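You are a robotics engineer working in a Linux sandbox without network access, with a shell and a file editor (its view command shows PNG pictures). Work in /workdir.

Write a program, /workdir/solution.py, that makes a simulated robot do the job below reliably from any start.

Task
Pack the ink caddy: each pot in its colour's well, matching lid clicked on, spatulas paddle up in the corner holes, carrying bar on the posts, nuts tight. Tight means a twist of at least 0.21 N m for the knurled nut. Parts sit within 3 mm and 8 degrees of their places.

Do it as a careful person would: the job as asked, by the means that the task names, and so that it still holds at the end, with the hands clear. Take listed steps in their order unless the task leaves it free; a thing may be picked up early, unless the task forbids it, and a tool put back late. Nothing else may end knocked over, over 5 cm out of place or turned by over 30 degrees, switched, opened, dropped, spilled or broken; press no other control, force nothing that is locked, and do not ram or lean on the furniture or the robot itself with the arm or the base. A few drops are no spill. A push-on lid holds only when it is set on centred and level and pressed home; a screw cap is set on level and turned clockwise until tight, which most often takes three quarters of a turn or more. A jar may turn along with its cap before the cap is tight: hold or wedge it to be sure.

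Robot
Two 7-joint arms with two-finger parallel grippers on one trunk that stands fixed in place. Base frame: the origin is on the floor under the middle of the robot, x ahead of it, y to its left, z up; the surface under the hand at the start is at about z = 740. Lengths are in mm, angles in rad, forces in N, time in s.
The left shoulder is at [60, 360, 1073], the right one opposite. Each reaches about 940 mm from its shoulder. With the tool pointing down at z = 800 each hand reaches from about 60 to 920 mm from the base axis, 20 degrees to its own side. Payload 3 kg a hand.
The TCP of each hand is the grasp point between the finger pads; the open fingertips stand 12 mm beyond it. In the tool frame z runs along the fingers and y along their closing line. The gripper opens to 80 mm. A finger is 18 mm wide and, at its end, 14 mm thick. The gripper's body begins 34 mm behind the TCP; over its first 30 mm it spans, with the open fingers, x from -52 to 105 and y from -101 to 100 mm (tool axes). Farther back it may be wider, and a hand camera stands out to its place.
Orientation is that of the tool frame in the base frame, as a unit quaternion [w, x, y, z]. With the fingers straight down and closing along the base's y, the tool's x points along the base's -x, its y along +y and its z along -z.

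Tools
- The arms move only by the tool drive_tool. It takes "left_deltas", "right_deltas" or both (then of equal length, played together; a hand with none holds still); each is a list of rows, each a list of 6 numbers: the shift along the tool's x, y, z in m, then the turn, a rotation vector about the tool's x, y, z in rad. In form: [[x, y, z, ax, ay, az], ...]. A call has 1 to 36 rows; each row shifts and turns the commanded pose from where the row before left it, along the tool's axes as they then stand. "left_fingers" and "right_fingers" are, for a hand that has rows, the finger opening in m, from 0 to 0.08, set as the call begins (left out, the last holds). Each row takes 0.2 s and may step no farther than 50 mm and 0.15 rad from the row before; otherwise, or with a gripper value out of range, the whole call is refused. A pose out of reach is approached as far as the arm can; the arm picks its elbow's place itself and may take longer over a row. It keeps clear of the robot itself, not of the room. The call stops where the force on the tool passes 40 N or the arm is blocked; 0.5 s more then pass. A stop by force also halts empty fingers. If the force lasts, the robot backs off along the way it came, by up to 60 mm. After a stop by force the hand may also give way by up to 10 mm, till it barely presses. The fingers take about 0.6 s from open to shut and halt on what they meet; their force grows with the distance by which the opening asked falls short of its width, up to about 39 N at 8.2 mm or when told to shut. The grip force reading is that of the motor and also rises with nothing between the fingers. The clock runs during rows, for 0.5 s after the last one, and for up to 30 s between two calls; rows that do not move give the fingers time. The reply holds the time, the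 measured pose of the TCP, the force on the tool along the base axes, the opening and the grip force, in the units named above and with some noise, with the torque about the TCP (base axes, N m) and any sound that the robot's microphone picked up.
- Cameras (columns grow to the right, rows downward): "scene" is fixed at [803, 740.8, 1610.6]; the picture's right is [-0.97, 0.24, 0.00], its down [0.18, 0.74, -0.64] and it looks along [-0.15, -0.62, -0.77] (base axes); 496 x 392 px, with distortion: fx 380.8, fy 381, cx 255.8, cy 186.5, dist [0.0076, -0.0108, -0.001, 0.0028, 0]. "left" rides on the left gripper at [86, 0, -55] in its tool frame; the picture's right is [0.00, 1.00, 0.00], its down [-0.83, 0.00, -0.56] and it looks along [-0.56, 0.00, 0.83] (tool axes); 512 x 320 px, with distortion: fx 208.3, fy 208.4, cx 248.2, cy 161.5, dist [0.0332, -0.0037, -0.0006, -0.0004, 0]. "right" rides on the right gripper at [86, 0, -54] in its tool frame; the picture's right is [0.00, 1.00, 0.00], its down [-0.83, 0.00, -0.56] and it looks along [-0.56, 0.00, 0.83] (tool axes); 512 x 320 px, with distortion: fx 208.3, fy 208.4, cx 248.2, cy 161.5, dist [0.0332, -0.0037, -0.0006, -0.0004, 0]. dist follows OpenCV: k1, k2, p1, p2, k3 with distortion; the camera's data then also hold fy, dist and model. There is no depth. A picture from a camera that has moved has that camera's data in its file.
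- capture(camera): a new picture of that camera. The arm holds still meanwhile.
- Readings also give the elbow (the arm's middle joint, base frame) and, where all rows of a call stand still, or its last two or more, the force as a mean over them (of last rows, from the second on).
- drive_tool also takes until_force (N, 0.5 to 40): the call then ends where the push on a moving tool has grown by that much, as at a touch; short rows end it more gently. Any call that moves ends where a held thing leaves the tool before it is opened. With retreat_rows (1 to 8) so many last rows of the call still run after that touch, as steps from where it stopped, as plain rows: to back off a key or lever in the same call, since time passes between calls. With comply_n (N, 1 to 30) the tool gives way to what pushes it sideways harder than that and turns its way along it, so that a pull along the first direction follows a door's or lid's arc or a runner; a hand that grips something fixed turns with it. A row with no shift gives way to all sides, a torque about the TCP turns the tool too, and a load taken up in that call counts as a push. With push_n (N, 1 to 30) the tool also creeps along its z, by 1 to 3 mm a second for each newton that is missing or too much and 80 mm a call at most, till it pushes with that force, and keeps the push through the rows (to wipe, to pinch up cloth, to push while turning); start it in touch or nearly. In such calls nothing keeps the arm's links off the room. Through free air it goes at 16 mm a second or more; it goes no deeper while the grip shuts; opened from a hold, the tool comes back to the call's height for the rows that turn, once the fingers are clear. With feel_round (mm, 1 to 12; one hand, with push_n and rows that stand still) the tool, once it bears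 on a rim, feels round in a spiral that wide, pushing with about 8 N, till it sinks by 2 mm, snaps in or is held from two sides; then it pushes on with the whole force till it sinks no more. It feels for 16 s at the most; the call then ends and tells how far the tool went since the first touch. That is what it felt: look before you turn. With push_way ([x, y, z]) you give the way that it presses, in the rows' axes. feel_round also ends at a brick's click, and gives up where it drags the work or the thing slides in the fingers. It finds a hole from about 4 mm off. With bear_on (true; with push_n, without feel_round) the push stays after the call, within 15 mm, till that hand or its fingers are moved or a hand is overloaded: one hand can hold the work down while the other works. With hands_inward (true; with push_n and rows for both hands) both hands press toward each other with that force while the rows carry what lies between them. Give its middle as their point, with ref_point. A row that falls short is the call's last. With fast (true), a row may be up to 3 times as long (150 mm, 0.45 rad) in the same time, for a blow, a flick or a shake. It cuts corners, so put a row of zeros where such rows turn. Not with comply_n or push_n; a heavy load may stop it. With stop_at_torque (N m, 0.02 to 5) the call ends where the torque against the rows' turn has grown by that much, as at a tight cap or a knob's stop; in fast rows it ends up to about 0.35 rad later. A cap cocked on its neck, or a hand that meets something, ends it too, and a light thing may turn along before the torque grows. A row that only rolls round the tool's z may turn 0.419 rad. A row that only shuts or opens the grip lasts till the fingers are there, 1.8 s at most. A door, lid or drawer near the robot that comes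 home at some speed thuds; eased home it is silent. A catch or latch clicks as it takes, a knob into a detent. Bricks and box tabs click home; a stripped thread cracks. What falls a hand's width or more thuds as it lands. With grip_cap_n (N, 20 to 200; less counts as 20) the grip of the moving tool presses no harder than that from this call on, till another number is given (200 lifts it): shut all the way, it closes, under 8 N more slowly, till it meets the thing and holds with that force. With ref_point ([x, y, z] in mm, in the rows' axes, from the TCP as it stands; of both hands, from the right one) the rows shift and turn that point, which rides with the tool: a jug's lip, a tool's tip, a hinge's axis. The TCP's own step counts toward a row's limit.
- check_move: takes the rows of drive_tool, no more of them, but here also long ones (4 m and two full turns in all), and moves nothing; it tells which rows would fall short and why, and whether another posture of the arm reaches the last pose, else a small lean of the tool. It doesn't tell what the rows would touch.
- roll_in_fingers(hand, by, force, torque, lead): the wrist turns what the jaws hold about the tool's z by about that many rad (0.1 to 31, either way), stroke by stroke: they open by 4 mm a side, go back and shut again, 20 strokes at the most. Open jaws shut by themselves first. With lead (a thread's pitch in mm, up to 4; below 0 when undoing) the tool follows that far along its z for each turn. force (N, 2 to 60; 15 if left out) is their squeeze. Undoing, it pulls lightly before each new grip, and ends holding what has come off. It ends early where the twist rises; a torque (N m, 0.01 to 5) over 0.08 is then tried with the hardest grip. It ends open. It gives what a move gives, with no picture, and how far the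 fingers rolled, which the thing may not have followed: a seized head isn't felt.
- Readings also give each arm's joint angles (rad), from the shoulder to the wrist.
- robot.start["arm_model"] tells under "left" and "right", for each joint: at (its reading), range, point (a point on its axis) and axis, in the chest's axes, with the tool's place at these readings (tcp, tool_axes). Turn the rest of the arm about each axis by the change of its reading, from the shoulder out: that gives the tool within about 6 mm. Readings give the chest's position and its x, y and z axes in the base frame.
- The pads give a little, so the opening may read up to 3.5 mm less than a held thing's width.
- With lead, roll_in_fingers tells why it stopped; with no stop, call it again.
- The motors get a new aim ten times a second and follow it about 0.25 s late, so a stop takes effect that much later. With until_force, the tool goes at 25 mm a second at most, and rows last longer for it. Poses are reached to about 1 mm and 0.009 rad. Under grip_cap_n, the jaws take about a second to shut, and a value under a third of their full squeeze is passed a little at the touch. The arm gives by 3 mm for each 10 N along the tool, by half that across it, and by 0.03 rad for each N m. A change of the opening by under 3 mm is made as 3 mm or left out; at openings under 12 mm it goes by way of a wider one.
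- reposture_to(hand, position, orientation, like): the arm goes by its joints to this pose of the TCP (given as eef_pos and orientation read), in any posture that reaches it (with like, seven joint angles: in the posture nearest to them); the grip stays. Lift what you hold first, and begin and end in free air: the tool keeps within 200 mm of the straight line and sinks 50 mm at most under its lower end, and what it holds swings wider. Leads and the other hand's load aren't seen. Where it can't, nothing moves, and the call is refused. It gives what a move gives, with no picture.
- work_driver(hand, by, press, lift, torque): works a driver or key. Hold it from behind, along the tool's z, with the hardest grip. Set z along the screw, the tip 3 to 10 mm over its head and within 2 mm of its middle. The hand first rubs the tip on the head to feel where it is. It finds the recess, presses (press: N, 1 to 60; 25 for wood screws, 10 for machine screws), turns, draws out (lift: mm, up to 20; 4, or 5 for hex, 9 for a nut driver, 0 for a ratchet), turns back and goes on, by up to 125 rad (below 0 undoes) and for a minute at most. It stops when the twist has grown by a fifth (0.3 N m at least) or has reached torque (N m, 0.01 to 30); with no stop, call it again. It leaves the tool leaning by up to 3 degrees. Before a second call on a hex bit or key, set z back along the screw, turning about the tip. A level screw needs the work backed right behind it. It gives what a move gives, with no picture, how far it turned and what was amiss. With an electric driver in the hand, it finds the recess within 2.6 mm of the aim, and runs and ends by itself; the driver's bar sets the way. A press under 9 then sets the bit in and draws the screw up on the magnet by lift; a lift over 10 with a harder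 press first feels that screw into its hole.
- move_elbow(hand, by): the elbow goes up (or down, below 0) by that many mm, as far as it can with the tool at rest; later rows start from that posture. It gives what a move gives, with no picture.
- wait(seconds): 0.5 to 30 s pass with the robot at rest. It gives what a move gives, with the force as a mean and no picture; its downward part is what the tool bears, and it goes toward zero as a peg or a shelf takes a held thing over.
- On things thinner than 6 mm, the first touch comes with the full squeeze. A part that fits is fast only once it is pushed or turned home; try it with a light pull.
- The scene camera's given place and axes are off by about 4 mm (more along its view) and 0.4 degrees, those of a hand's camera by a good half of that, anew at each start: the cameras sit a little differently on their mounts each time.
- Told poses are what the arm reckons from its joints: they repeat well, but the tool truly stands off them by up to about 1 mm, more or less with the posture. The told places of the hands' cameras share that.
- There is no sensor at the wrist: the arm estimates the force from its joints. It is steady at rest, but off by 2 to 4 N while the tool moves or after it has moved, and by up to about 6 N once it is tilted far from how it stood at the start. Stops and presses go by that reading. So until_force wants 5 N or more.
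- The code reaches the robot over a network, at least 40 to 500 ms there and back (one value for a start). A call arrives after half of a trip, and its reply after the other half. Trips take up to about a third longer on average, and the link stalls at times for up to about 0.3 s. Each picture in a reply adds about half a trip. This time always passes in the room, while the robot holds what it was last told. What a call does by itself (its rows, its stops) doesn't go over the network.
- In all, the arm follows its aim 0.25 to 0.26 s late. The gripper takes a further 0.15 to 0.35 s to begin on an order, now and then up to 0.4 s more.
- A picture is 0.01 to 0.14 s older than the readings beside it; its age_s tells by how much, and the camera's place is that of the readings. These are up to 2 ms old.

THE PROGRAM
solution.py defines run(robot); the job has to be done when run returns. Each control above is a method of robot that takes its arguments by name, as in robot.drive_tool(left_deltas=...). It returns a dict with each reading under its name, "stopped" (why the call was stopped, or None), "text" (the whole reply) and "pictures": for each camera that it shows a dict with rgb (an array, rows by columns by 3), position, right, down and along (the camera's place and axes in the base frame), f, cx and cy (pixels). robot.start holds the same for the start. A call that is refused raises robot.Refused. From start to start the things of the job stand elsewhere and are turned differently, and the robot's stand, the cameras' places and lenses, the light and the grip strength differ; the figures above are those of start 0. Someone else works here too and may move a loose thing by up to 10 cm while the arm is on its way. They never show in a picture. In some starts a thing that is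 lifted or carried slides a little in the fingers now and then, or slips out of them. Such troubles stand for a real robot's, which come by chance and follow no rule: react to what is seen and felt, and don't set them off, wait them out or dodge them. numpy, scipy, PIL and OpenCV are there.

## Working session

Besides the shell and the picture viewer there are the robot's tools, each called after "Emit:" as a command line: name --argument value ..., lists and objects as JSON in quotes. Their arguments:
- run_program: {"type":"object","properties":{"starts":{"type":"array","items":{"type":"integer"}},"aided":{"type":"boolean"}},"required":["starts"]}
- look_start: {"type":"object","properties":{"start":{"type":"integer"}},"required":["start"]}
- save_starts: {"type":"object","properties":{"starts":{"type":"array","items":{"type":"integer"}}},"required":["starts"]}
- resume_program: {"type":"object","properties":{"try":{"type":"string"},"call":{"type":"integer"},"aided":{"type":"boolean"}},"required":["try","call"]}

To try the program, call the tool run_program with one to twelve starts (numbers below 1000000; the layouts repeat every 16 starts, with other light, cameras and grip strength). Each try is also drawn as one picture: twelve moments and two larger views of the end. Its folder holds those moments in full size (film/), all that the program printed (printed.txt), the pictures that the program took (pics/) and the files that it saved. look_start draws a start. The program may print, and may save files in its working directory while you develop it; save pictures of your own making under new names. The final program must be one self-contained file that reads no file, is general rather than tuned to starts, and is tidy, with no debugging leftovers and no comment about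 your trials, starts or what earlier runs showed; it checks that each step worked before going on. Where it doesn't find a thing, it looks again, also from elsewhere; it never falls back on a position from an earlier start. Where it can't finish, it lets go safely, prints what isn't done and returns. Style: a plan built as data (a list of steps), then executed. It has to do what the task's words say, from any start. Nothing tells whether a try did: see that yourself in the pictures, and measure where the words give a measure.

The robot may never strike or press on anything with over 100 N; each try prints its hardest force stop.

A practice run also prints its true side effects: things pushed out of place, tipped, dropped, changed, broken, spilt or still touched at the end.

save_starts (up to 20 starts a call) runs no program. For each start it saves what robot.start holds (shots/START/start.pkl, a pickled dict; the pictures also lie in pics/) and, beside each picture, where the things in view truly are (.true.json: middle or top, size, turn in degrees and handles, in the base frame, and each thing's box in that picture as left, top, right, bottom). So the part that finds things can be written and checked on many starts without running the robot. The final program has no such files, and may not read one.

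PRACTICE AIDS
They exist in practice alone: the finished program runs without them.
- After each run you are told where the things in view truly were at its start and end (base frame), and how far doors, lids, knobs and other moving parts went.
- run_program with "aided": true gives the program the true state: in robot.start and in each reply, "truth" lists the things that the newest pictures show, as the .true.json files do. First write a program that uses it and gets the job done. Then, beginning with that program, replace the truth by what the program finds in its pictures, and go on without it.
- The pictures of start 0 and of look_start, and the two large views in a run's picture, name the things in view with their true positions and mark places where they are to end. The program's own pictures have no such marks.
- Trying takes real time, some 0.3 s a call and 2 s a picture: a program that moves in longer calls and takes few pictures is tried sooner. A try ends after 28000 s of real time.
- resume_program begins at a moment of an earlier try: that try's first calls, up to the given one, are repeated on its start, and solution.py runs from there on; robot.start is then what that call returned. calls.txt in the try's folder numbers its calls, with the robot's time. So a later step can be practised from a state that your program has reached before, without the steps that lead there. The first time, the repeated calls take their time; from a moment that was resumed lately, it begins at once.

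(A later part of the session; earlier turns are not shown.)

```bash
cd /workdir && cat src/c_sight.py
```

```text
# ---------------------------------------------------------------- the things and where they are

# A hold's middle is given with the thing turned by one of the yaws, so that x leads away from the
# camera and y is the closing line; the TCP stays above that middle by the lift, and the hand may
# roll about x by one of the rolls. Yaws, rolls and tilts are in degrees.
Hold = namedtuple("Hold", "cost middle yaws width lift rolls", defaults=[(0,)])
# sure: the support from which a fit counts; tilts: how it may be tilted when it is put aside.
Kind = namedtuple("Kind", "name shape holds round sure tilts", defaults=[(0, 8, 16, 30, 90, 95, 180)])
ALL_ROUND = range(0, 360, 10)
POTS = Kind("pot", POT, (Hold(0, (0, 0, 41), ALL_ROUND, 48, 0),), True, 0.36)
LIDS = Kind("lid", LID, (Hold(0, (0, 0, 6.5), ALL_ROUND, 54, 8),), True, 0.42, (0, 16, 30, 45, 60, 90, 180))
NUTS = Kind("nut", NUT, (Hold(0, (0, 0, 10.5), ALL_ROUND, 29, 4.5),), True, 0.38)
SPATULAS = Kind("spatula", SPATULA, (
    *(Hold(0, (0, 0, 97), (yaw,), 18, 5) for yaw in (0, 180)),
    *(Hold(cost, (0, 0, z), ALL_ROUND, 12, 6) for cost, z in ((15, 62), (25, 40), (35, 14)))),
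    False, 0.28, (90,))
BARS = Kind("carrying bar", BAR, tuple(
    Hold(abs(x + 62) / 4, (x, 0, 5.5), (yaw,), *across)
    for x in (-62, -78, -124, -140, 0) for yaw in (90, 270)
    for across in ((24, 8.9, (0, 9, -9, 14, -14, 17, -17, 20, -20)), (11, 8, (90, -90)))),
    False, 0.45, (0, 7, 14, 20, 60))
COLOURS = {"red": (155, 45, 42), "yellow": (170, 135, 22), "blue": (50, 72, 130),
           "green": (42, 100, 54), "black": (38, 36, 35), "pink": (165, 85, 115)}
OCHRE = (165, 122, 55)  # wood and brass
PAINT = {POTS: [Shape().ring(14, 49), Shape().ring(24, 28, face=0, wall=True)],
         LIDS: [Shape().ring(16, 13), Shape().ring(16, 6, face=-1)],
         NUTS: [Shape().ring(10, 16), Shape().ring(6.5, 0, face=-1),
                Shape().ring(14.8, 10, face=0, wall=True)],
         SPATULAS: [Shape().ring(6, z, face=0, wall=True) for z in (20, 38, 56)]}
WELL_PAINT = [Shape().ring(28.2, DECK)]
CELL = 4.0


def tumbles(yaw_step, tilt_step, bases=((0, 0, 0),), tilts=180):
    """Rows of turns, each of which tips a thing over step by step in one direction."""
    return [[upright(0, 0, 0, yaw * DEG) @ pose(turn=(0, tilt * DEG, 0)) @ pose(turn=np.multiply(base, DEG))
             for tilt in np.arange(-tilts, tilts, tilt_step)]
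            for base in bases for yaw in range(0, 180, yaw_step)]


TUMBLES = {POTS: tumbles(15, 15), LIDS: tumbles(20, 10), NUTS: tumbles(30, 22.5),
           SPATULAS: tumbles(6, 6, [(0, 0, 0), (0, 0, 90)]),
           BARS: tumbles(3, 3, [(0, 0, 90), (-69.3, -69.3, -69.3)], 45)}


class Thing:
    """Something on the table.

    Its pose is None as long as it has to be looked for; haunts are poses that it had or was to have.
    """

    halo = 1.0

    def __init__(self, shape, frame=None, kind=None, colour=None):
        self.shape, self.pose, self.kind, self.colour = shape, frame, kind, colour
        self.packed, self.haunts = False, []

    def __str__(self):
        return " ".join(filter(None, (self.colour, self.kind.name)))

    def lose(self):
        self.haunts.append(self.pose)
        self.pose, self.packed = None, False

    def adopt(self, fits, least):
        """Takes the pose of the best fit if that has enough support; returns whether it has."""
        best = max(fits, key=by_support, default=None)
        if best and best.support > least:
            self.pose = untwisted(best.pose) if self.kind.round else best.pose
        return self.pose is not None

    def distance(self, points, hollow=True):
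        return self.shape.distance(apply(inverse(self.pose), points), hollow)


def middle_of(shape, frame):
    points = apply(frame, shape.edges[:, 0])
    return (points.max(axis=0) + points.min(axis=0)) / 2


def lowest(shape, frame):
    return apply(frame, shape.edges[:, 0])[:, 2].min()


def settled(shape, frame, at, floor):
    """The shape, turned as in the frame, with its middle over a place and its foot on a floor."""
    return pose((*(at - middle_of(shape, frame)[:2]), floor - lowest(shape, frame))) @ frame


def untwisted(frame):
    """A round thing's pose without a turn about its own axis, and level if it nearly is."""
    tilt = tilt_of(frame)
    if np.sin(tilt) < 0.08:
        return pose(frame[:3, 3], (0, np.pi * round(tilt / np.pi), 0))
    return upright(*frame[:3, 3], np.arctan2(frame[1, 2], frame[0, 2])) @ pose(turn=(0, tilt, 0))


def unlike(thing, one, other):
    """Whether a thing is turned so differently in two poses that it looks different."""
    axes = slice(2 * thing.kind.round, 3)
    return np.abs((one[:3, axes] * other[:3, axes]).sum(axis=0)).min() < 0.92 or one[:3, 2] @ other[:3, 2] < 0


def nearest_views(views, at, count=4):
    ends = np.array([at, at + 20 * UP])
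    return sorted((view for view in views if view.shows(ends).all()),
                  key=lambda view: norm(view.eye - at))[:count]


def tint(rgb):
    """The hue as a vector that is short for grey, and that gloss changes little."""
    chroma = rgb - np.mean(rgb)
    return chroma / (norm(chroma) + 0.1 * np.mean(rgb) + 4)


def colour_misfit(names, views, frame, paint):
    """How unlike each named colour the painted rings of a thing look."""
    misfits = []
    for ring in paint:
        points = apply(frame, ring.edges[:, 0])
        normals = ring.edges[:, 2:].sum(axis=1) @ frame[:3, :3].T
        samples = []
        for view in nearest_views(views, points.mean(axis=0), 5):
            seen = view.shows(points) & ((normals * unit(view.eye - points)).sum(axis=1) > 0.3)
            if seen.sum() > 2:
                samples.append(np.median(view.sample(view.rgb, view.pixels(points[seen])), axis=0))
        if samples:
            shade = tint(np.median(samples, axis=0))
            misfits.append([norm(shade - tint(np.array(COLOURS.get(name, OCHRE)))) for name in names])
    return np.mean(misfits, axis=0) if misfits else np.ones(len(names))


def find_caddy(view, middle, half, yaws):
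    guess = Chart([view], middle, half, 3).match(CADDY.top(), BOARD_Z, yaws=yaws)[0][0]
    return fit(CADDY, guess, [view], (6, 6, 4, 0.01, 0.01, 0.04), reaches=(6, 4, 3, 2, 1.5, 1.5))


def calibrate(views, caddy):
    """How a hand's camera sits on its mount, and the caddy's pose, from views of the caddy."""
    sights = []
    for view in views:
        found = find_caddy(view, caddy[:2, 3], (200, 200), [yaw_of(caddy)])
        if found.support > 0.4 and apart(found.pose, caddy) < 20:
            points = view.outline(CADDY, found.pose)[0]
            sights.append((view, apply(inverse(found.pose), points), view.pixels(points)))
    if len(sights) < 3:
        raise Trouble("the caddy is not seen from enough sides")

    def poses(x):
        return pose(3 * x[:3], 0.005 * x[3:6]), caddy @ upright(*(x[6:] * (30, 30, 0.3, 0.05)))

    def misses(x):
        mount, frame = poses(x)
        parts = [x]
        for view, points, pixels in sights:
            view.set_mount(mount)
            miss = view.pixels(apply(frame, points)) - pixels
            parts.append(8 * miss.ravel() / np.sqrt(len(points)))
        return np.hstack(parts)

    solution = least_squares(misses, np.zeros(10))
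    if solution.cost > 40:
        raise Trouble("the views of the caddy disagree")
    return poses(solution.x)


class Bench:
    """What is known of the table: the board, the caddy, the fixtures and the loose things."""

    def __init__(self):
        self.board, self.caddy, self.fixtures = Thing(BOARD), Thing(CADDY), []
        self.things = [Thing(kind.shape, None, kind, colour) for kind in (POTS, LIDS) for colour in COLOURS]
        self.things += [Thing(kind.shape, None, kind) for kind in [BARS] + 2 * [NUTS] + 4 * [SPATULAS]]

    def all_of(self, kind):
        return [thing for thing in self.things if thing.kind is kind]

    def missing(self):
        return [thing for thing in self.things if thing.pose is None]

    def around(self, at, radius, but=None):
        """The caddy, fixtures and things that come within about the radius of a place."""
        return [thing for thing in [self.caddy] + self.fixtures + self.things
                if thing is not but and thing.pose is not None
                and thing.distance(np.array([[at[0], at[1], thing.pose[2, 3]]]))[0] < radius]

    def floor_gap(self, points):
        return np.minimum(self.board.distance(points), points[..., 2] - TABLE_Z)

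    def floors(self, at):
        """The heights on which something at this place can stand."""
        outside = (np.abs(apply(inverse(self.board.pose), (*at[:2], 0))[:2]) - BOARD_HALF).max()
        return [z for z, possible in ((BOARD_Z, outside < 8), (TABLE_Z, outside > -8)) if possible]

    def clearance(self, points, but=None):
        """For each set of points, the room to the board's side, to things and to the space under them."""
        flat = points.reshape(-1, 3)
        middle, span = (flat.max(axis=0) + flat.min(axis=0)) / 2, norm(np.ptp(flat, axis=0)[:2]) / 2
        low = points[..., 2] < BOARD_Z - 3
        room = np.where(low, self.board.distance(points), 20).min(axis=-1, initial=20)
        for thing in self.around(middle, span + 20, but):
            level = np.maximum(points, (-np.inf, -np.inf, lowest(thing.shape, thing.pose) + 5))
            room = np.minimum(room, thing.distance(level).min(axis=-1))
        return room

    def move_caddy(self, frame):
        for thing in self.things:
            if thing.packed:
                thing.pose = frame @ inverse(self.caddy.pose) @ thing.pose
        self.caddy.pose = frame

    def measure_caddy(self, view):
        """Updates the caddy from one picture; returns whether it is seen near where it was."""
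        others = self.around(self.caddy.pose[:3, 3], 260, self.caddy)
        for shifts in (lattice((0, 1), (0, 1), (0, 1)), lattice((15, 2.5), (15, 2.5), (0, 1))):
            guess = upright(*self.caddy.pose[:2, 3], BOARD_Z, yaw_of(self.caddy.pose))
            guess = search(CADDY, [guess], shifts, [view], others)[0]
            found = fit(CADDY, guess, [view], (2, 2, 0.5, 0.001, 0.001, 0.01), others)
            if found.support > 0.4 and found.count > 40:
                self.move_caddy(found.pose)
                return True
        return False

    def trace_caddy(self, views):
        """Searches far and wide for a caddy that has been moved; returns whether it is found."""
        yaws = yaw_of(self.caddy.pose) + np.arange(-44, 45, 2) * DEG
        chart = Chart(views, self.caddy.pose[:2, 3], (300, 340), 3)
        self.move_caddy(chart.match(CADDY.top(), BOARD_Z, yaws=yaws)[0][0])
        return any([self.measure_caddy(view) for view in views])

    def measure(self, thing, guesses, views, span=5.0):
        """The best fit of a thing that rests near one of the guesses."""
        kind, at = thing.kind, middle_of(thing.shape, guesses[0])
        views = nearest_views(views, at)
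        others = self.around(at, 90, thing)
        fits = []
        for guess in search(kind.shape, guesses, lattice((span, 1.25), (span, 1.25), (0, 1)), views, others,
                            count=1 + len(guesses) // 12):
            sway = 0.15 if np.sin(tilt_of(guess)) > 0.1 else 0.004
            leeway = (2, 2, 0.4, sway, sway, {SPATULAS: 0.3, BARS: 0.03}.get(kind, sway))
            foot = guess[:3, 3] if tilt_of(guess) < 0.1 else middle_of(kind.shape, guess)
            fits.append(fit(kind.shape, guess, views, leeway, others, pose(foot)))
        best = max(fits, key=by_support)
        return best._replace(pose=untwisted(best.pose)) if kind.round else best

    def candidates(self, kind, chart):
        """Groups of poses, each for one place that may hold a thing of this kind."""
        if kind in (POTS, LIDS, BARS):
            yaws = np.arange(0, 180, 2) * DEG if kind is BARS else [0.0]
            for z in (BOARD_Z, TABLE_Z) + (BOARD_Z + 8,) * (kind is BARS):
                for frame, score in chart.match(kind.shape.top(), z, 14, yaws):
                    if score > 0.45 and (kind is BARS or z in self.floors(frame[:2, 3])):
                        yield [frame]
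            return
        for at in chart.ochre_spots(BOARD_Z + 8, 30):
            if kind is SPATULAS:
                yield [upright(*at, BOARD_Z, yaw * DEG) for yaw in range(0, 180, 30)]
            else:
                turns = [upright(0, 0, 0, yaw * DEG) @ pose(turn=(0, tilt * DEG, 0))
                         for tilt in (0, 25, 45, 90, 180) for yaw in range(0, 360 if tilt % 180 else 1, 30)]
                yield [settled(NUT, turn, at, z) for z in self.floors(at) for turn in turns]

    def relief(self, spots, but=None):
        """The heights of the table, or of what is known to stand on it, at places in a list."""
        heights = np.full(len(spots), TABLE_Z)
        for thing in [self.board] + self.around(spots.mean(axis=0), np.inf, but):
            corners = apply(thing.pose, thing.shape.corners())
            low, high = corners.min(axis=0), corners.max(axis=0)
            near = ((spots > low) & (spots < high))[:, :2].all(axis=1)
            levels = np.arange(high[2], low[2], -2)
            inside = thing.distance(spots[near, None] * (1, 1, 0) + levels[:, None] * UP) < 0.5
            heights[near] = np.maximum(heights[near], (inside * levels).max(axis=1))
        return heights

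    def resting_poses(self, kind, at, half):
        """For each turn of a thing: its pose at the place, and the shifts after which it could rest."""
        corners = kind.shape.edges[:, 0] - middle_of(kind.shape, np.eye(4))
        margin, count = int(norm(corners, axis=1).max() / CELL) + 2, 2 * int(half / CELL) + 1
        far = (margin + count // 2) * CELL
        shifts = lattice((far, CELL), (far, CELL), (0, 1))
        side = count + 2 * margin
        relief = minimum_filter(self.relief(at + shifts).reshape(side, side), 2) - at[2]
        shifts = shifts.reshape(side, side, 3)[margin:-margin, margin:-margin]
        for turns in TUMBLES[kind]:
            heights = np.full((len(turns), count, count), -np.inf)
            for height, turn in zip(heights, turns):
                for x, y, z in apply(turn, corners):
                    row, column = margin + round(y / CELL), margin + round(x / CELL)
                    np.maximum(height, relief[row:row + count, column:column + count] - z, out=height)
            stable = heights <= minimum_filter(heights, (3, 1, 1), mode="wrap")
            for height, turn, where in zip(heights, turns, stable):
                if where.any():
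                    frame = pose(at) @ turn @ pose(-middle_of(kind.shape, np.eye(4)))
                    yield frame, shifts[where] + height[where][:, None] * UP

    def refine(self, thing, guess, views):
        """The fit of a thing near a guess, however it may be tilted."""
        middle = pose(middle_of(thing.shape, np.eye(4)))
        others = self.around(apply(guess, middle[:3, 3]), 160, thing)
        guess = search(thing.shape, [guess], lattice((3, 1.5), (3, 1.5), (4.5, 1.5)), views, others)[0]
        leeway = (2, 2, 2, 0.15, 0.15, 0.4 if thing.kind is SPATULAS else 0.15)
        found = fit(thing.shape, guess, views, leeway, others, guess @ middle, (4, 4, 3, 2, 1.5, 1.5))
        if thing.kind.round:
            flipped = found.pose @ middle @ pose(turn=(np.pi, 0, 0)) @ inverse(middle)
            flipped = fit(thing.shape, flipped, views, leeway, others, flipped @ middle)
            found = max(found, flipped, key=lambda found: (found.support - 0.4) * found.count)
        return found._replace(support=found.support - self.doubt(thing, found.pose, views))

    def doubt(self, thing, frame, views):
        """How much speaks against a pose: no room there, nothing to rest on, the wrong colour.

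        A nut shows few edges, so a spot of brass speaks for it, unless the other nut is there.
        """
        middle, rim = middle_of(thing.shape, frame), apply(frame, thing.shape.edges[:, 0])
        points = np.vstack([rim, (rim + middle) / 2])
        room = self.floor_gap(points)
        for other in self.around(middle, 160, thing):
            room = np.minimum(room, other.distance(points, other is self.caddy or thing.kind is SPATULAS))
        doubt = 1.5 * (room < -4.5).mean() + 0.02 * np.clip(room.min() - 4, 0, 10)
        if thing.kind in PAINT:
            misfit = colour_misfit([thing.colour], views, frame, PAINT[thing.kind])[0]
            doubt += 2 * max(misfit - (0.45 if thing.colour else 0.22), 0)
        if thing.kind is NUTS:
            ochre = Chart(views, middle[:2], (42, 42), 3).ochre(middle[2])[14, 14]
            taken = any(other.kind is NUTS for other in self.around(middle, 10, thing))
            doubt += 0.3 if taken else 0.8 * (0.2 - ochre.clip(0.15, 0.4))
        return doubt

    def rummage(self, thing, views, at, half, hints):
        """Fits of a thing that lies anyhow and on anything around a place, the best first."""
        known = [self.board] + self.around(at, half + 130, thing)
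        fields = {view: view.strange_edges(known) for view in views}
        ranked, guesses = [], []
        for frame, shifts in self.resting_poses(thing.kind, at, half):
            scores = sweep(thing.shape, frame, shifts, fields)
            ranked += [(scores[i], pose(shifts[i]) @ frame) for i in np.argsort(-scores)[:8]]
        for _, frame in sorted(ranked, key=lambda entry: -entry[0]):
            middle = middle_of(thing.shape, frame)
            near = [other for other, there in guesses if norm(middle - there) < 12]
            if len(near) * half < 300 and all(unlike(thing, frame, other) for other in near):
                guesses.append((frame, middle))
                if len(guesses) == 30:
                    break
        frames = [frame for frame, _ in guesses]
        frames += [frame for frame in hints if norm((middle_of(thing.shape, frame) - at)[:2]) < half + 20]
        fits = [self.refine(thing, frame, views) for frame in frames]
        return sorted(fits, key=by_support, reverse=True)

    def is_vacant(self, shape, frame):
        at = middle_of(shape, frame)
        return all(thing in self.fixtures and shape is not NUT or thing.distance(at[None])[0] > 6
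                   and thing.distance(np.array([[*at[:2], thing.pose[2, 3] + 6]]))[0] > 6
                   for thing in self.around(at, 30))

    def spot(self, kind, chart):
        """Gives the missing things of a kind the poses that the chart shows for them."""
        missing = [thing for thing in self.all_of(kind) if thing.pose is None]
        fits = [self.measure(missing[0], group, chart.views, 7.5)
                for group in self.candidates(kind, chart) if self.is_vacant(kind.shape, group[0])]
        frames = []
        for found in sorted(fits, key=by_support, reverse=True):
            if found.support > kind.sure and all(apart(found.pose, frame) > 22 for frame in frames):
                frames.append(found.pose)
        frames = frames[:len(missing)]
        costs = np.zeros((len(frames), len(missing)))
        if missing[0].colour:
            for row, frame in zip(costs, frames):
                row += colour_misfit([thing.colour for thing in missing], chart.views, frame, PAINT[kind])
        for row, column in zip(*linear_sum_assignment(costs)):
            if costs[row, column] < 0.6:
                missing[column].pose = frames[row]
                self.note_fixtures(missing[column])

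    def note_fixtures(self, thing):
        """Adds the stand that a spatula is found in, or the rests under the bar."""
        frame = upright(*thing.pose[:2, 3], BOARD_Z, yaw_of(thing.pose))
        found = []
        if thing.kind is SPATULAS and tilt_of(thing.pose) < 0.2:
            found = [Thing(STAND, frame)]
        if thing.kind is BARS and abs(thing.pose[2, 3] - BOARD_Z - 8) < 3:
            found = [Thing(REST, frame @ pose((0, y, 0))) for y in (-96, 96)]
        self.fixtures += [new for new in found if all(apart(new.pose, old.pose) > 8 for old in self.fixtures)]

    def check(self, views, at, radius, but=None):
        """Measures the loose things that these pictures show near a place, or marks them lost."""
        for thing in self.around(at, radius, but):
            if thing.kind and not thing.packed:
                middle = middle_of(thing.shape, thing.pose)
                others = self.around(middle, 90, thing)
                clear = [view for view in views if norm(view.eye - middle) < 380
                         and view.shows(apply(thing.pose, thing.shape.top()[:, 0]), others).mean() > 0.7]
                if clear:
                    found = self.measure(thing, [thing.pose], clear)
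                    if found.support > 0.8 * thing.kind.sure:
                        thing.pose = found.pose
                    elif found.count:
                        thing.lose()

    def take_stock(self, views, middle, half):
        chart = Chart(views, middle[:2], half)
        for kind in (POTS, LIDS, BARS, SPATULAS, NUTS):
            if any(thing.kind is kind for thing in self.missing()):
                self.spot(kind, chart)


class Terrain:
    """The heights all over the table, to find ways on which a load can stay low."""

    def __init__(self, bench, load):
        spots = bench.board.pose[:3, 3] + lattice((150 * CELL, CELL), (210 * CELL, CELL), (0, 1))
        self.heights = bench.relief(spots, load).clip(BOARD_Z).reshape(421, 301).astype(np.float32)
        self.spots = spots[:, :2].reshape(421, 301, 2)

    def spread(self, radius):
        disc = cv2.getStructuringElement(cv2.MORPH_ELLIPSE, (2 * int(radius / CELL) + 1,) * 2)
        return cv2.dilate(self.heights, disc)

    def gaps(self, points):
        """For each set of points, how high it is above what lies under it or close by."""
        ground = View.sample(self.spread(12), (points[..., :2] - self.spots[0, 0]) / CELL, cv2.INTER_NEAREST)
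        return (points[..., 2] - ground.clip(BOARD_Z)).min(axis=-1)

    def route(self, start, end, shoulder):
        """A line between two places that leads round high things and stays within reach."""
        spots = self.spots[::3, ::3]
        climb = np.maximum(self.spread(48), self.spread(100) - 70)[::3, ::3] - BOARD_Z
        cost = 1 + 0.1 * climb + (np.abs(norm(spots - shoulder[:2], axis=2) - 540) - 220).clip(0)
        first, last = (np.unravel_index(norm(spots - at, axis=2).argmin(), cost.shape) for at in (start, end))
        steps = [step for step in product((-1, 0, 1), repeat=2) if any(step)]
        ahead = np.full(cost.shape, np.inf)
        ahead[last] = 0
        for _ in range(sum(cost.shape)):
            onward = [np.roll(ahead, step, (0, 1)) + norm(step) * cost for step in steps]
            ahead = np.min([ahead] + onward, axis=0)
        cells = [first]
        while cells[-1] != last:
            cells.append(min((tuple(np.add(cells[-1], step)) for step in steps), key=ahead.__getitem__))
        line = uniform_filter1d(np.array([spots[cell] for cell in cells]), 5, axis=0, mode="nearest")
        return np.vstack([start, line[1:-1], end])
```

```bash
cd /workdir && cat src/a_core.py
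```

```text
"""Pack the ink caddy: pots, lids, spatulas, carrying bar and nuts.

Lengths are in mm and angles in rad. A pose is a 4 x 4 matrix in the base frame. Every thing
has an edge model that is fitted to the hand cameras' pictures, before it is gripped, while it
is held over its place and after it is let go.
"""
from collections import namedtuple
from contextlib import suppress
from functools import lru_cache
from itertools import product
from operator import attrgetter

import cv2
import numpy as np
from scipy.ndimage import maximum_filter, minimum_filter, uniform_filter1d
from scipy.optimize import least_squares, linear_sum_assignment
from scipy.spatial.transform import Rotation

DEG = np.pi / 180
UP = np.array([0.0, 0.0, 1.0])
inverse = np.linalg.inv
norm = np.linalg.norm


class Trouble(Exception):
    """A step did not work out."""


class Impasse(Exception):
    """It is useless or unsafe to go on."""


# ---------------------------------------------------------------- poses

def pose(at=(0, 0, 0), turn=(0, 0, 0)):
    result = np.eye(4)
    result[:3, :3] = Rotation.from_rotvec(turn).as_matrix()
    result[:3, 3] = at
    return result


def upright(x, y, z, yaw=0.0):
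    return pose((x, y, z), (0, 0, yaw))


def raised(frame, height):
    return pose((0, 0, height)) @ frame


def apply(frame, points):
    return np.asarray(points) @ frame[:3, :3].T + frame[:3, 3]


def turn_of(frame):
    return Rotation.from_matrix(frame[:3, :3]).as_rotvec()


def yaw_of(frame):
    return np.arctan2(frame[1, 0] - frame[0, 1], frame[0, 0] + frame[1, 1])


def tilt_of(frame):
    return np.arccos(np.clip(frame[2, 2], -1, 1))


def apart(one, other):
    return norm(one[:2, 3] - other[:2, 3])


def wrap(angle, period=2 * np.pi):
    return (angle + period / 2) % period - period / 2


def unit(vectors):
    return vectors / (norm(vectors, axis=-1, keepdims=True) + 1e-9)


# ---------------------------------------------------------------- shapes

Solid = namedtuple("Solid", "centre half round")


class Shape:
    """Upright boxes and cylinders with the edges that a camera sees on them.

    grazing is the sine of the flattest angle under which a face still shows its edges.
    """

    def __init__(self, grazing=0.05):
        self.solids, self.bores, self.grazing = [], [], grazing
        self.edges = np.zeros((0, 4, 3))  # point, tangent and the normals of its two faces

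    def add_edges(self, *parts):
        self.edges = np.vstack([self.edges, np.stack(np.broadcast_arrays(*parts), axis=1)])
        return self

    def ring(self, radius, z, at=(0, 0), face=1, wall=False):
        angles = np.linspace(0, 2 * np.pi, int(16 + radius), endpoint=False)
        out = np.column_stack([np.cos(angles), np.sin(angles), 0 * angles])
        return self.add_edges(radius * out + (*at, z), np.cross(UP, out), face * UP, wall * out)

    def cylinder(self, radius, low, high, at=(0, 0), rims=(-1, 1)):
        half = np.array([radius, radius, (high - low) / 2])
        self.solids.append(Solid(np.array([*at, (low + high) / 2]), half, True))
        for face in rims:
            self.ring(radius, high if face > 0 else low, at, face, wall=True)
        return self

    def bore(self, radius, floor, at=(0, 0)):
        self.bores.append(Shape().cylinder(radius, floor, floor + 30, at))
        return self

    def prism(self, profile, half_x, spacing=8):
        """A convex profile, anticlockwise in y and z, drawn out along x."""
        across = np.array([1.0, 0, 0])
        corners = np.insert(np.array(profile, float), 0, 0, axis=1)
        sides = np.roll(corners, -1, axis=0) - corners
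        normals = unit(np.cross(sides, across))

        def line(start, way, *faces):
            count = max(2, int(norm(way) / spacing))
            self.add_edges(start + (np.arange(count)[:, None] + 0.5) / count * way, unit(way), *faces)

        for corner, side, normal, before in zip(corners, sides, normals, np.roll(normals, 1, axis=0)):
            line(corner - half_x * across, 2 * half_x * across, normal, before)
            for face in (across, -across):
                line(corner + half_x * face, side, normal, face)
        return self

    def block(self, half_x, half_y, low, high, at=(0, 0)):
        half = np.array([half_x, half_y, (high - low) / 2])
        self.solids.append(Solid(np.array([*at, (low + high) / 2]), half, False))
        return self

    def box(self, half_x, half_y, height):
        profile = [(-half_y, 0), (half_y, 0), (half_y, height), (-half_y, height)]
        return self.block(half_x, half_y, 0, height).prism(profile, half_x)

    def outline(self, eye):
        """Points and tangents of the edges seen from the eye, all in the shape's frame."""
        sight = unit(eye - self.edges[:, 0])
        facing = np.einsum("ijk,ik->ij", self.edges[:, 2:], sight).max(axis=1) > self.grazing
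        points, tangents = [self.edges[facing, 0]], [self.edges[facing, 1]]
        for centre, half, is_round in self.solids:
            way = (eye - centre)[:2]
            if is_round and norm(way) > 1.5 * half[0]:
                heights = np.linspace(-0.8, 0.8, 2 + int(half[2] / 2.5))[:, None] * half[2] * UP
                for side in (-1, 1):
                    angle = np.arctan2(way[1], way[0]) + side * np.arccos(half[0] / norm(way))
                    points.append(centre + heights + half * (np.cos(angle), np.sin(angle), 0))
                    tangents.append(np.tile(UP, (len(heights), 1)))
        points, tangents = np.vstack(points), np.vstack(tangents)
        seen = ~self.hides(points, eye, -0.5)
        return points[seen], tangents[seen]

    def hides(self, points, eye, grown):
        """Whether the lines from the points to the eye pass through the shape."""
        hidden = np.zeros(len(points), bool)
        way = eye - points + 1e-7
        for centre, half, is_round in self.solids:
            start, size = points - centre, half + grown
            ends = np.sort([(-size - start) / way, (size - start) / way], axis=0)
            first, last = ends[0].max(axis=1).clip(0), ends[1].min(axis=1).clip(None, 1)
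            hit = first < last
            if is_round:
                nearest = -(start * way)[:, :2].sum(axis=1) / (way[:, :2] ** 2).sum(axis=1)
                nearest = np.clip(nearest, first, last)[:, None]
                hit &= norm((start + nearest * way)[:, :2], axis=1) < size[0]
            hidden |= hit
        return hidden

    def distance(self, points, hollow=True):
        """Distance of points from the shape, with or without its bores; below zero inside it."""
        result = np.full(points.shape[:-1], np.inf)
        for centre, half, is_round in self.solids:
            x, y, z = (np.abs(points[..., axis] - centre[axis]) for axis in range(3))
            sides = [np.hypot(x, y) - half[0]] if is_round else [x - half[0], y - half[1]]
            out = np.array(sides + [z - half[2]])
            result = np.minimum(result, norm(out.clip(0), axis=0) + out.max(axis=0).clip(None, 0))
        inside = result < 0.5
        for bore in self.bores if hollow else []:
            result[inside] = np.maximum(result[inside], -bore.distance(points[inside]))
        return result

    def corners(self):
        """The corners of boxes round the solids."""
        return [centre + half * signs for centre, half, _ in self.solids
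                for signs in product((-1, 1), repeat=3)]

    def top(self):
        """The edges that face upward."""
        return self.edges[self.edges[:, 2:, 2].max(axis=1) > 0.5]


TABLE_Z = 740.0
BOARD_HALF, BOARD_HEIGHT = (165.0, 450.0), 12.0
BOARD_Z = TABLE_Z + BOARD_HEIGHT
STAND_HEIGHT = 18.0
DECK, FLOOR, SHOULDER, STUD_TIP = 24.0, 6.0, 92.0, 114.0  # heights in the caddy
WELLS = [(x, y) for x in (-36.0, 44.0) for y in (-74.0, 0.0, 74.0)]
HOLES = [(x, y) for x in (-62.0, 62.0) for y in (-136.0, 136.0)]
POSTS = [(0.0, 136.0), (0.0, -136.0)]


def caddy_shape():
    shape = Shape().box(88, 155, DECK)
    for well in WELLS:
        shape.ring(31.5, DECK, well).ring(25, DECK, well).bore(25, FLOOR, well)
    for hole in HOLES:
        shape.ring(6.8, DECK, hole).bore(6.8, FLOOR, hole)
    for post in POSTS:
        shape.cylinder(8, DECK, SHOULDER, post, rims=(1,))
        shape.cylinder(4, SHOULDER, STUD_TIP, post, rims=())
    return shape


def spatula_shape():
    profile = [(4.5, 70), (9, 82), (9, 112), (6, 116), (-6, 116), (-9, 112), (-9, 82), (-4.5, 70)]
    handle = Shape().cylinder(6, 1, 68, rims=(-1,))
    return handle.block(2, 4.5, 68, 116).block(2, 9, 82, 112).prism(profile, 2, spacing=2)


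CADDY = caddy_shape()
BOARD = Shape().box(*BOARD_HALF, BOARD_HEIGHT)
POT = (Shape().cylinder(24, 1, 49.4, rims=(-1,)).ring(23.5, 50, wall=True).ring(22, 50)
       .ring(24.2, 20.3, face=0, wall=True).ring(24.2, 35.3, face=0, wall=True))
LID = Shape().cylinder(27, 0.4, 12.6).ring(24.5, 0.4, face=-1)
NUT = Shape(0.4).cylinder(14.8, 5, 16).cylinder(9, 0, 5, rims=(-1,)).ring(4.1, 16).ring(4.1, 0, face=-1)
REST = Shape().box(15, 6, 8)
STAND = Shape().cylinder(12.5, 0, STAND_HEIGHT).bore(6.8, 0)
SPATULA = spatula_shape()
BAR = Shape().box(12, 152, 11).ring(5, 11, POSTS[0]).ring(5, 11, POSTS[1])


# ---------------------------------------------------------------- pictures

def edge_field(colours):
    """The directions of a picture's edges, as vectors of the doubled angle."""
    tone = cv2.GaussianBlur(np.log(colours + 30), (0, 0), 0.7)
    down, right = np.gradient(tone, axis=(0, 1))
    doubled = np.dstack([(right ** 2 - down ** 2).sum(axis=2), (-2 * down * right).sum(axis=2)])
    return doubled / ((down ** 2 + right ** 2).sum(axis=2, keepdims=True) + 0.002)


class View:
    """A picture with its camera; mount corrects the camera's told pose."""

    def __init__(self, picture, mount=np.eye(4)):
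        self.told = pose(picture["position"])
        axes = np.column_stack([picture["right"], picture["down"], picture["along"]])
        self.told[:3, :3] = Rotation.from_matrix(axes).as_matrix()
        self.focal = np.array([picture["f"], picture.get("fy", picture["f"])])
        self.centre = np.array([picture["cx"], picture["cy"]])
        self.dist = picture.get("dist", [0] * 5)
        self.rgb = np.asarray(picture["rgb"], np.float32)
        self.free = np.zeros(self.rgb.shape[:2], np.float32)
        self.free[4:-4, 4:-4] = 1
        self.field = edge_field(self.rgb)
        self.set_mount(mount)

    def set_mount(self, mount):
        self.camera = self.told @ mount
        self.eye = self.camera[:3, 3]

    def pixels(self, points):
        local = (points - self.eye) @ self.camera[:3, :3]
        depth = np.maximum(local[..., 2], 1e-3)
        x, y = (local[..., 0] / depth).clip(-5, 5), (local[..., 1] / depth).clip(-5, 5)
        k1, k2, p1, p2, k3 = self.dist
        r2 = np.minimum(x * x + y * y, 3)
        gain = 1 + r2 * (k1 + r2 * (k2 + r2 * k3))
        bent = [x * gain + 2 * p1 * x * y + p2 * (r2 + 2 * x * x),
                y * gain + 2 * p2 * x * y + p1 * (r2 + 2 * y * y)]
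        return np.stack(bent, axis=-1) * self.focal + self.centre

    def cover(self, points, margin):
        """Marks the part of the picture that these points enclose as hidden."""
        hull = cv2.convexHull(np.round(self.pixels(points)).astype(np.int32))
        cv2.fillConvexPoly(self.free, hull, 0)
        cv2.polylines(self.free, [hull], True, 0, 2 * margin)

    @staticmethod
    def sample(image, pixels, method=cv2.INTER_LINEAR):
        grid = pixels.reshape(len(pixels), -1, 2).astype(np.float32)
        return cv2.remap(image, grid, None, method).reshape(pixels.shape[:-1] + image.shape[2:])

    def shows(self, points, others=()):
        """Which of the points are in the picture and not hidden by the other things."""
        if not len(points):
            return np.zeros(0, bool)
        seen = self.sample(self.free, self.pixels(points)) > 0.99
        for other in others:
            back = inverse(other.pose)
            seen &= ~other.shape.hides(apply(back, points), apply(back, self.eye), other.halo)
        return seen

    def outline(self, shape, frame, others=()):
        points, tangents = shape.outline(apply(inverse(frame), self.eye))
        points, tangents = apply(frame, points), tangents @ frame[:3, :3].T
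        seen = self.shows(points, others)
        return points[seen], tangents[seen]

    def strange_edges(self, known):
        """The picture's edges without those of the known things, blurred for rough searches."""
        strange = self.free.copy()
        for thing in known:
            points, tangents = self.outline(thing.shape, thing.pose, set(known) - {thing})
            dashes = self.pixels(np.stack([points - 4 * tangents, points + 4 * tangents], axis=1))
            cv2.polylines(strange, np.round(dashes).astype(np.int32), False, 0.2, 2)
        return cv2.GaussianBlur(self.field * strange[..., None], (0, 0), 1.3)

    def accord(self, field, points, tangents, shifts):
        """For each shift of the model points, how well they follow the field's edges, in sum."""
        right, down = unit(self.pixels(points + 0.3 * tangents) - self.pixels(points)).T
        doubled = np.column_stack([down ** 2 - right ** 2, 2 * down * right])
        return np.tensordot(self.sample(field, self.pixels(points + shifts[:, None])), doubled)

    def find_edges(self, points, tangents, reach):
        """For model points: the picture's normal, how far along it an edge lies, how clear it is."""
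        pixels = self.pixels(points)
        along = unit(self.pixels(points + 0.3 * tangents) - pixels)
        normal = along[:, ::-1] * (1, -1)
        steps = np.arange(-reach - 1, reach + 1.01, 0.5)
        grid = (pixels[:, None, None] + steps[:, None, None] * normal[:, None, None]
                + np.array([-1.2, 0, 1.2])[:, None] * along[:, None, None])
        patch = self.sample(self.rgb, grid, cv2.INTER_CUBIC)
        profile = patch.mean(axis=2)
        slope = norm(profile[:, 2:] - profile[:, :-2], axis=2)
        askew = norm(patch[:, 2:-2, 2] - patch[:, 2:-2, 0], axis=2) / 2.4
        before, here, after, steps = slope[:, :-2], slope[:, 1:-1], slope[:, 2:], steps[2:-2]
        contrast = (here - 1.5 * askew).clip(0) / (profile[:, 2:-2].mean(axis=2) + 40)
        clear = contrast / (contrast + 0.04) * ((here >= before) & (here > after))
        best = np.arange(len(points)), (clear * np.exp(-0.5 * (steps / reach) ** 2)).argmax(axis=1)
        bend = np.minimum(before[best] - 2 * here[best] + after[best], -1e-6)
        offset = steps[best[1]] + 0.25 * np.clip((before[best] - after[best]) / bend, -1, 1)
        return normal, offset, clear[best]


Fit = namedtuple("Fit", "pose support count")
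by_support = attrgetter("support")


def fit(shape, guess, views, leeway, others=(), axes=None, reaches=(4, 3, 2, 1.5, 1.5)):
    """Moves a shape from a guess until its edges lie on the pictures' edges.

    leeway says how far it may be expected to shift along and turn about the axes.
    """
    axes = pose(guess[:3, 3]) if axes is None else axes
    leeway, change = np.array(leeway, float), np.zeros(6)
    frame, agreement = guess, np.zeros(0)
    for reach in reaches:
        rows, offsets, weights = [], [], []
        for view in views:
            points, tangents = view.outline(shape, frame, others)
            if len(points) < 6:
                continue
            normal, offset, clear = view.find_edges(points, tangents, reach)
            moved = view.pixels(points[:, None] + 0.1 * axes[:3, :3].T) - view.pixels(points)[:, None]
            slope = np.einsum("ijk,ik->ij", moved, normal) / 0.1
            rows.append(np.hstack([slope, np.cross(apply(inverse(axes), points), slope)]) * leeway)
            offsets.append(offset)
            weights.append(clear)
        if not rows:
            return Fit(guess, 0.0, 0)
        rows, offsets, weights = np.vstack(rows), np.hstack(offsets), np.hstack(weights)
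        step = np.zeros(6)
        for width in (0.7, 0.5, 0.35, 0.3):
            trust = weights / (1 + ((offsets - rows @ step) / (width * reach)) ** 2) ** 2
            step = np.linalg.solve(rows.T * trust @ rows + np.eye(6), rows.T * trust @ offsets - change)
        change += step
        frame = axes @ pose(*np.split(change * leeway, 2)) @ inverse(axes) @ guess
        agreement = weights * np.exp(-0.5 * ((offsets - rows @ step) / 0.7) ** 2)
    return Fit(frame, agreement.sum() / (len(agreement) + 4), len(agreement))


def lattice(*spans):
    """All shifts along x, y and z, each given as (how far, in what steps)."""
    ticks = [np.arange(-far, far + 0.01, step) for far, step in spans]
    return np.stack(np.meshgrid(*ticks), axis=-1).reshape(-1, 3)


def search(shape, guesses, shifts, views, others=(), count=2):
    """The shifted guesses that agree best with the pictures' edges."""
    ranked = []
    for guess in guesses:
        total, seen = np.zeros(len(shifts)), 4
        for view in views:
            points, tangents = view.outline(shape, guess, others)
            if len(points):
                total, seen = total + view.accord(view.field, points, tangents, shifts), seen + len(points)
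        ranked.append((total.max() / seen, pose(shifts[total.argmax()]) @ guess))
    return [frame for _, frame in sorted(ranked, key=lambda entry: -entry[0])[:count]]


def sweep(shape, frame, shifts, fields, count=32):
    """Roughly, how well a shape agrees with each view's field of edges at many far-flung shifts."""
    total = 0
    for view, field in fields.items():
        points, tangents = shape.outline(apply(inverse(frame), view.eye))
        some = np.linspace(0, len(points) - 1, count).astype(int)
        total += view.accord(field, apply(frame, points[some]), tangents[some] @ frame[:3, :3].T, shifts)
    return total / (count * len(fields))


class Chart:
    """Pictures laid onto level planes, to search an area for outlines."""

    def __init__(self, views, middle, half, cell=1.5):
        self.views, self.cell = views, cell
        ticks = [np.arange(m - h, m + h, cell) for m, h in zip(middle, half)]
        self.grid = np.stack(np.meshgrid(*ticks, indexing="ij"), axis=-1)
        self.fields = {}

    def layers(self, z):
        """For each picture its colours on the plane and how much they count."""
        points = np.dstack([self.grid, np.full(self.grid.shape[:2], z)])
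        for view in self.views:
            pixels = view.pixels(points)
            free = cv2.erode(view.sample(view.free, pixels), np.ones((3, 3))) > 0.99
            sharp = (view.eye[2] - z) / norm(points - view.eye, axis=2) ** 3 * view.focal.prod()
            yield view.sample(view.rgb, pixels), (free * sharp.clip(0, 1)).astype(np.float32)

    def field(self, z):
        if z not in self.fields:
            total, weight = 0, 0.02
            for colours, counts in self.layers(z):
                total = total + counts[..., None] * edge_field(colours)
                weight = weight + counts[..., None]
            self.fields[z] = (total / weight).astype(np.float32)
        return self.fields[z]

    def peaks(self, score, count, spacing):
        tops = np.argwhere(score == maximum_filter(score, 2 * int(spacing / self.cell) + 1))
        return [tuple(top) for top in tops[np.argsort(-score[tuple(tops.T)])[:count]]]

    def ochre(self, z):
        """How much more ochre than their surroundings spots of a nut's size look at this height."""
        total, weight = 0, 0.02
        for colours, counts in self.layers(z):
            tone = np.log(colours + 10)
            total = total + counts * (tone[..., :2].mean(axis=2) - tone[..., 2]).clip(0.2, 1.0)
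            weight = weight + counts
        fine, wide = (cv2.GaussianBlur(total / weight, (0, 0), size / self.cell) for size in (5.6, 16.8))
        return fine - wide

    def ochre_spots(self, z, count):
        score = self.ochre(z)
        return [self.grid[top] for top in self.peaks(score, count, 15) if score[top] > 0.05]

    def match(self, edges, z, count=1, yaws=(0.0,), spacing=12):
        """The poses, with their feet at z, at which these edges fit best, and how well."""
        half = int(norm(edges[:, 0, :2], axis=1).max() / self.cell) + 2
        scores = np.zeros((len(yaws),) + self.grid.shape[:2], np.float32)
        for score, yaw in zip(scores, yaws):
            for height in np.unique(edges[:, 0, 2]):
                level = edges[edges[:, 0, 2] == height]
                cells = np.round(apply(upright(0, 0, 0, yaw), level[:, 0])[:, :2] / self.cell)
                angle = 2 * (np.arctan2(level[:, 1, 1], level[:, 1, 0]) + yaw)
                for channel, wave in enumerate((np.cos, np.sin)):
                    kernel = np.zeros((2 * half + 1, 2 * half + 1), np.float32)
                    np.add.at(kernel, tuple(cells.astype(int).T + half), wave(angle) / len(edges))
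                    score += cv2.filter2D(self.field(z + height)[..., channel], -1, kernel,
                                          borderType=cv2.BORDER_CONSTANT)
        best, which = scores.max(axis=0), scores.argmax(axis=0)
        return [(upright(*self.grid[top], z, yaws[which[top]]), best[top])
                for top in self.peaks(best, count, spacing)]
```

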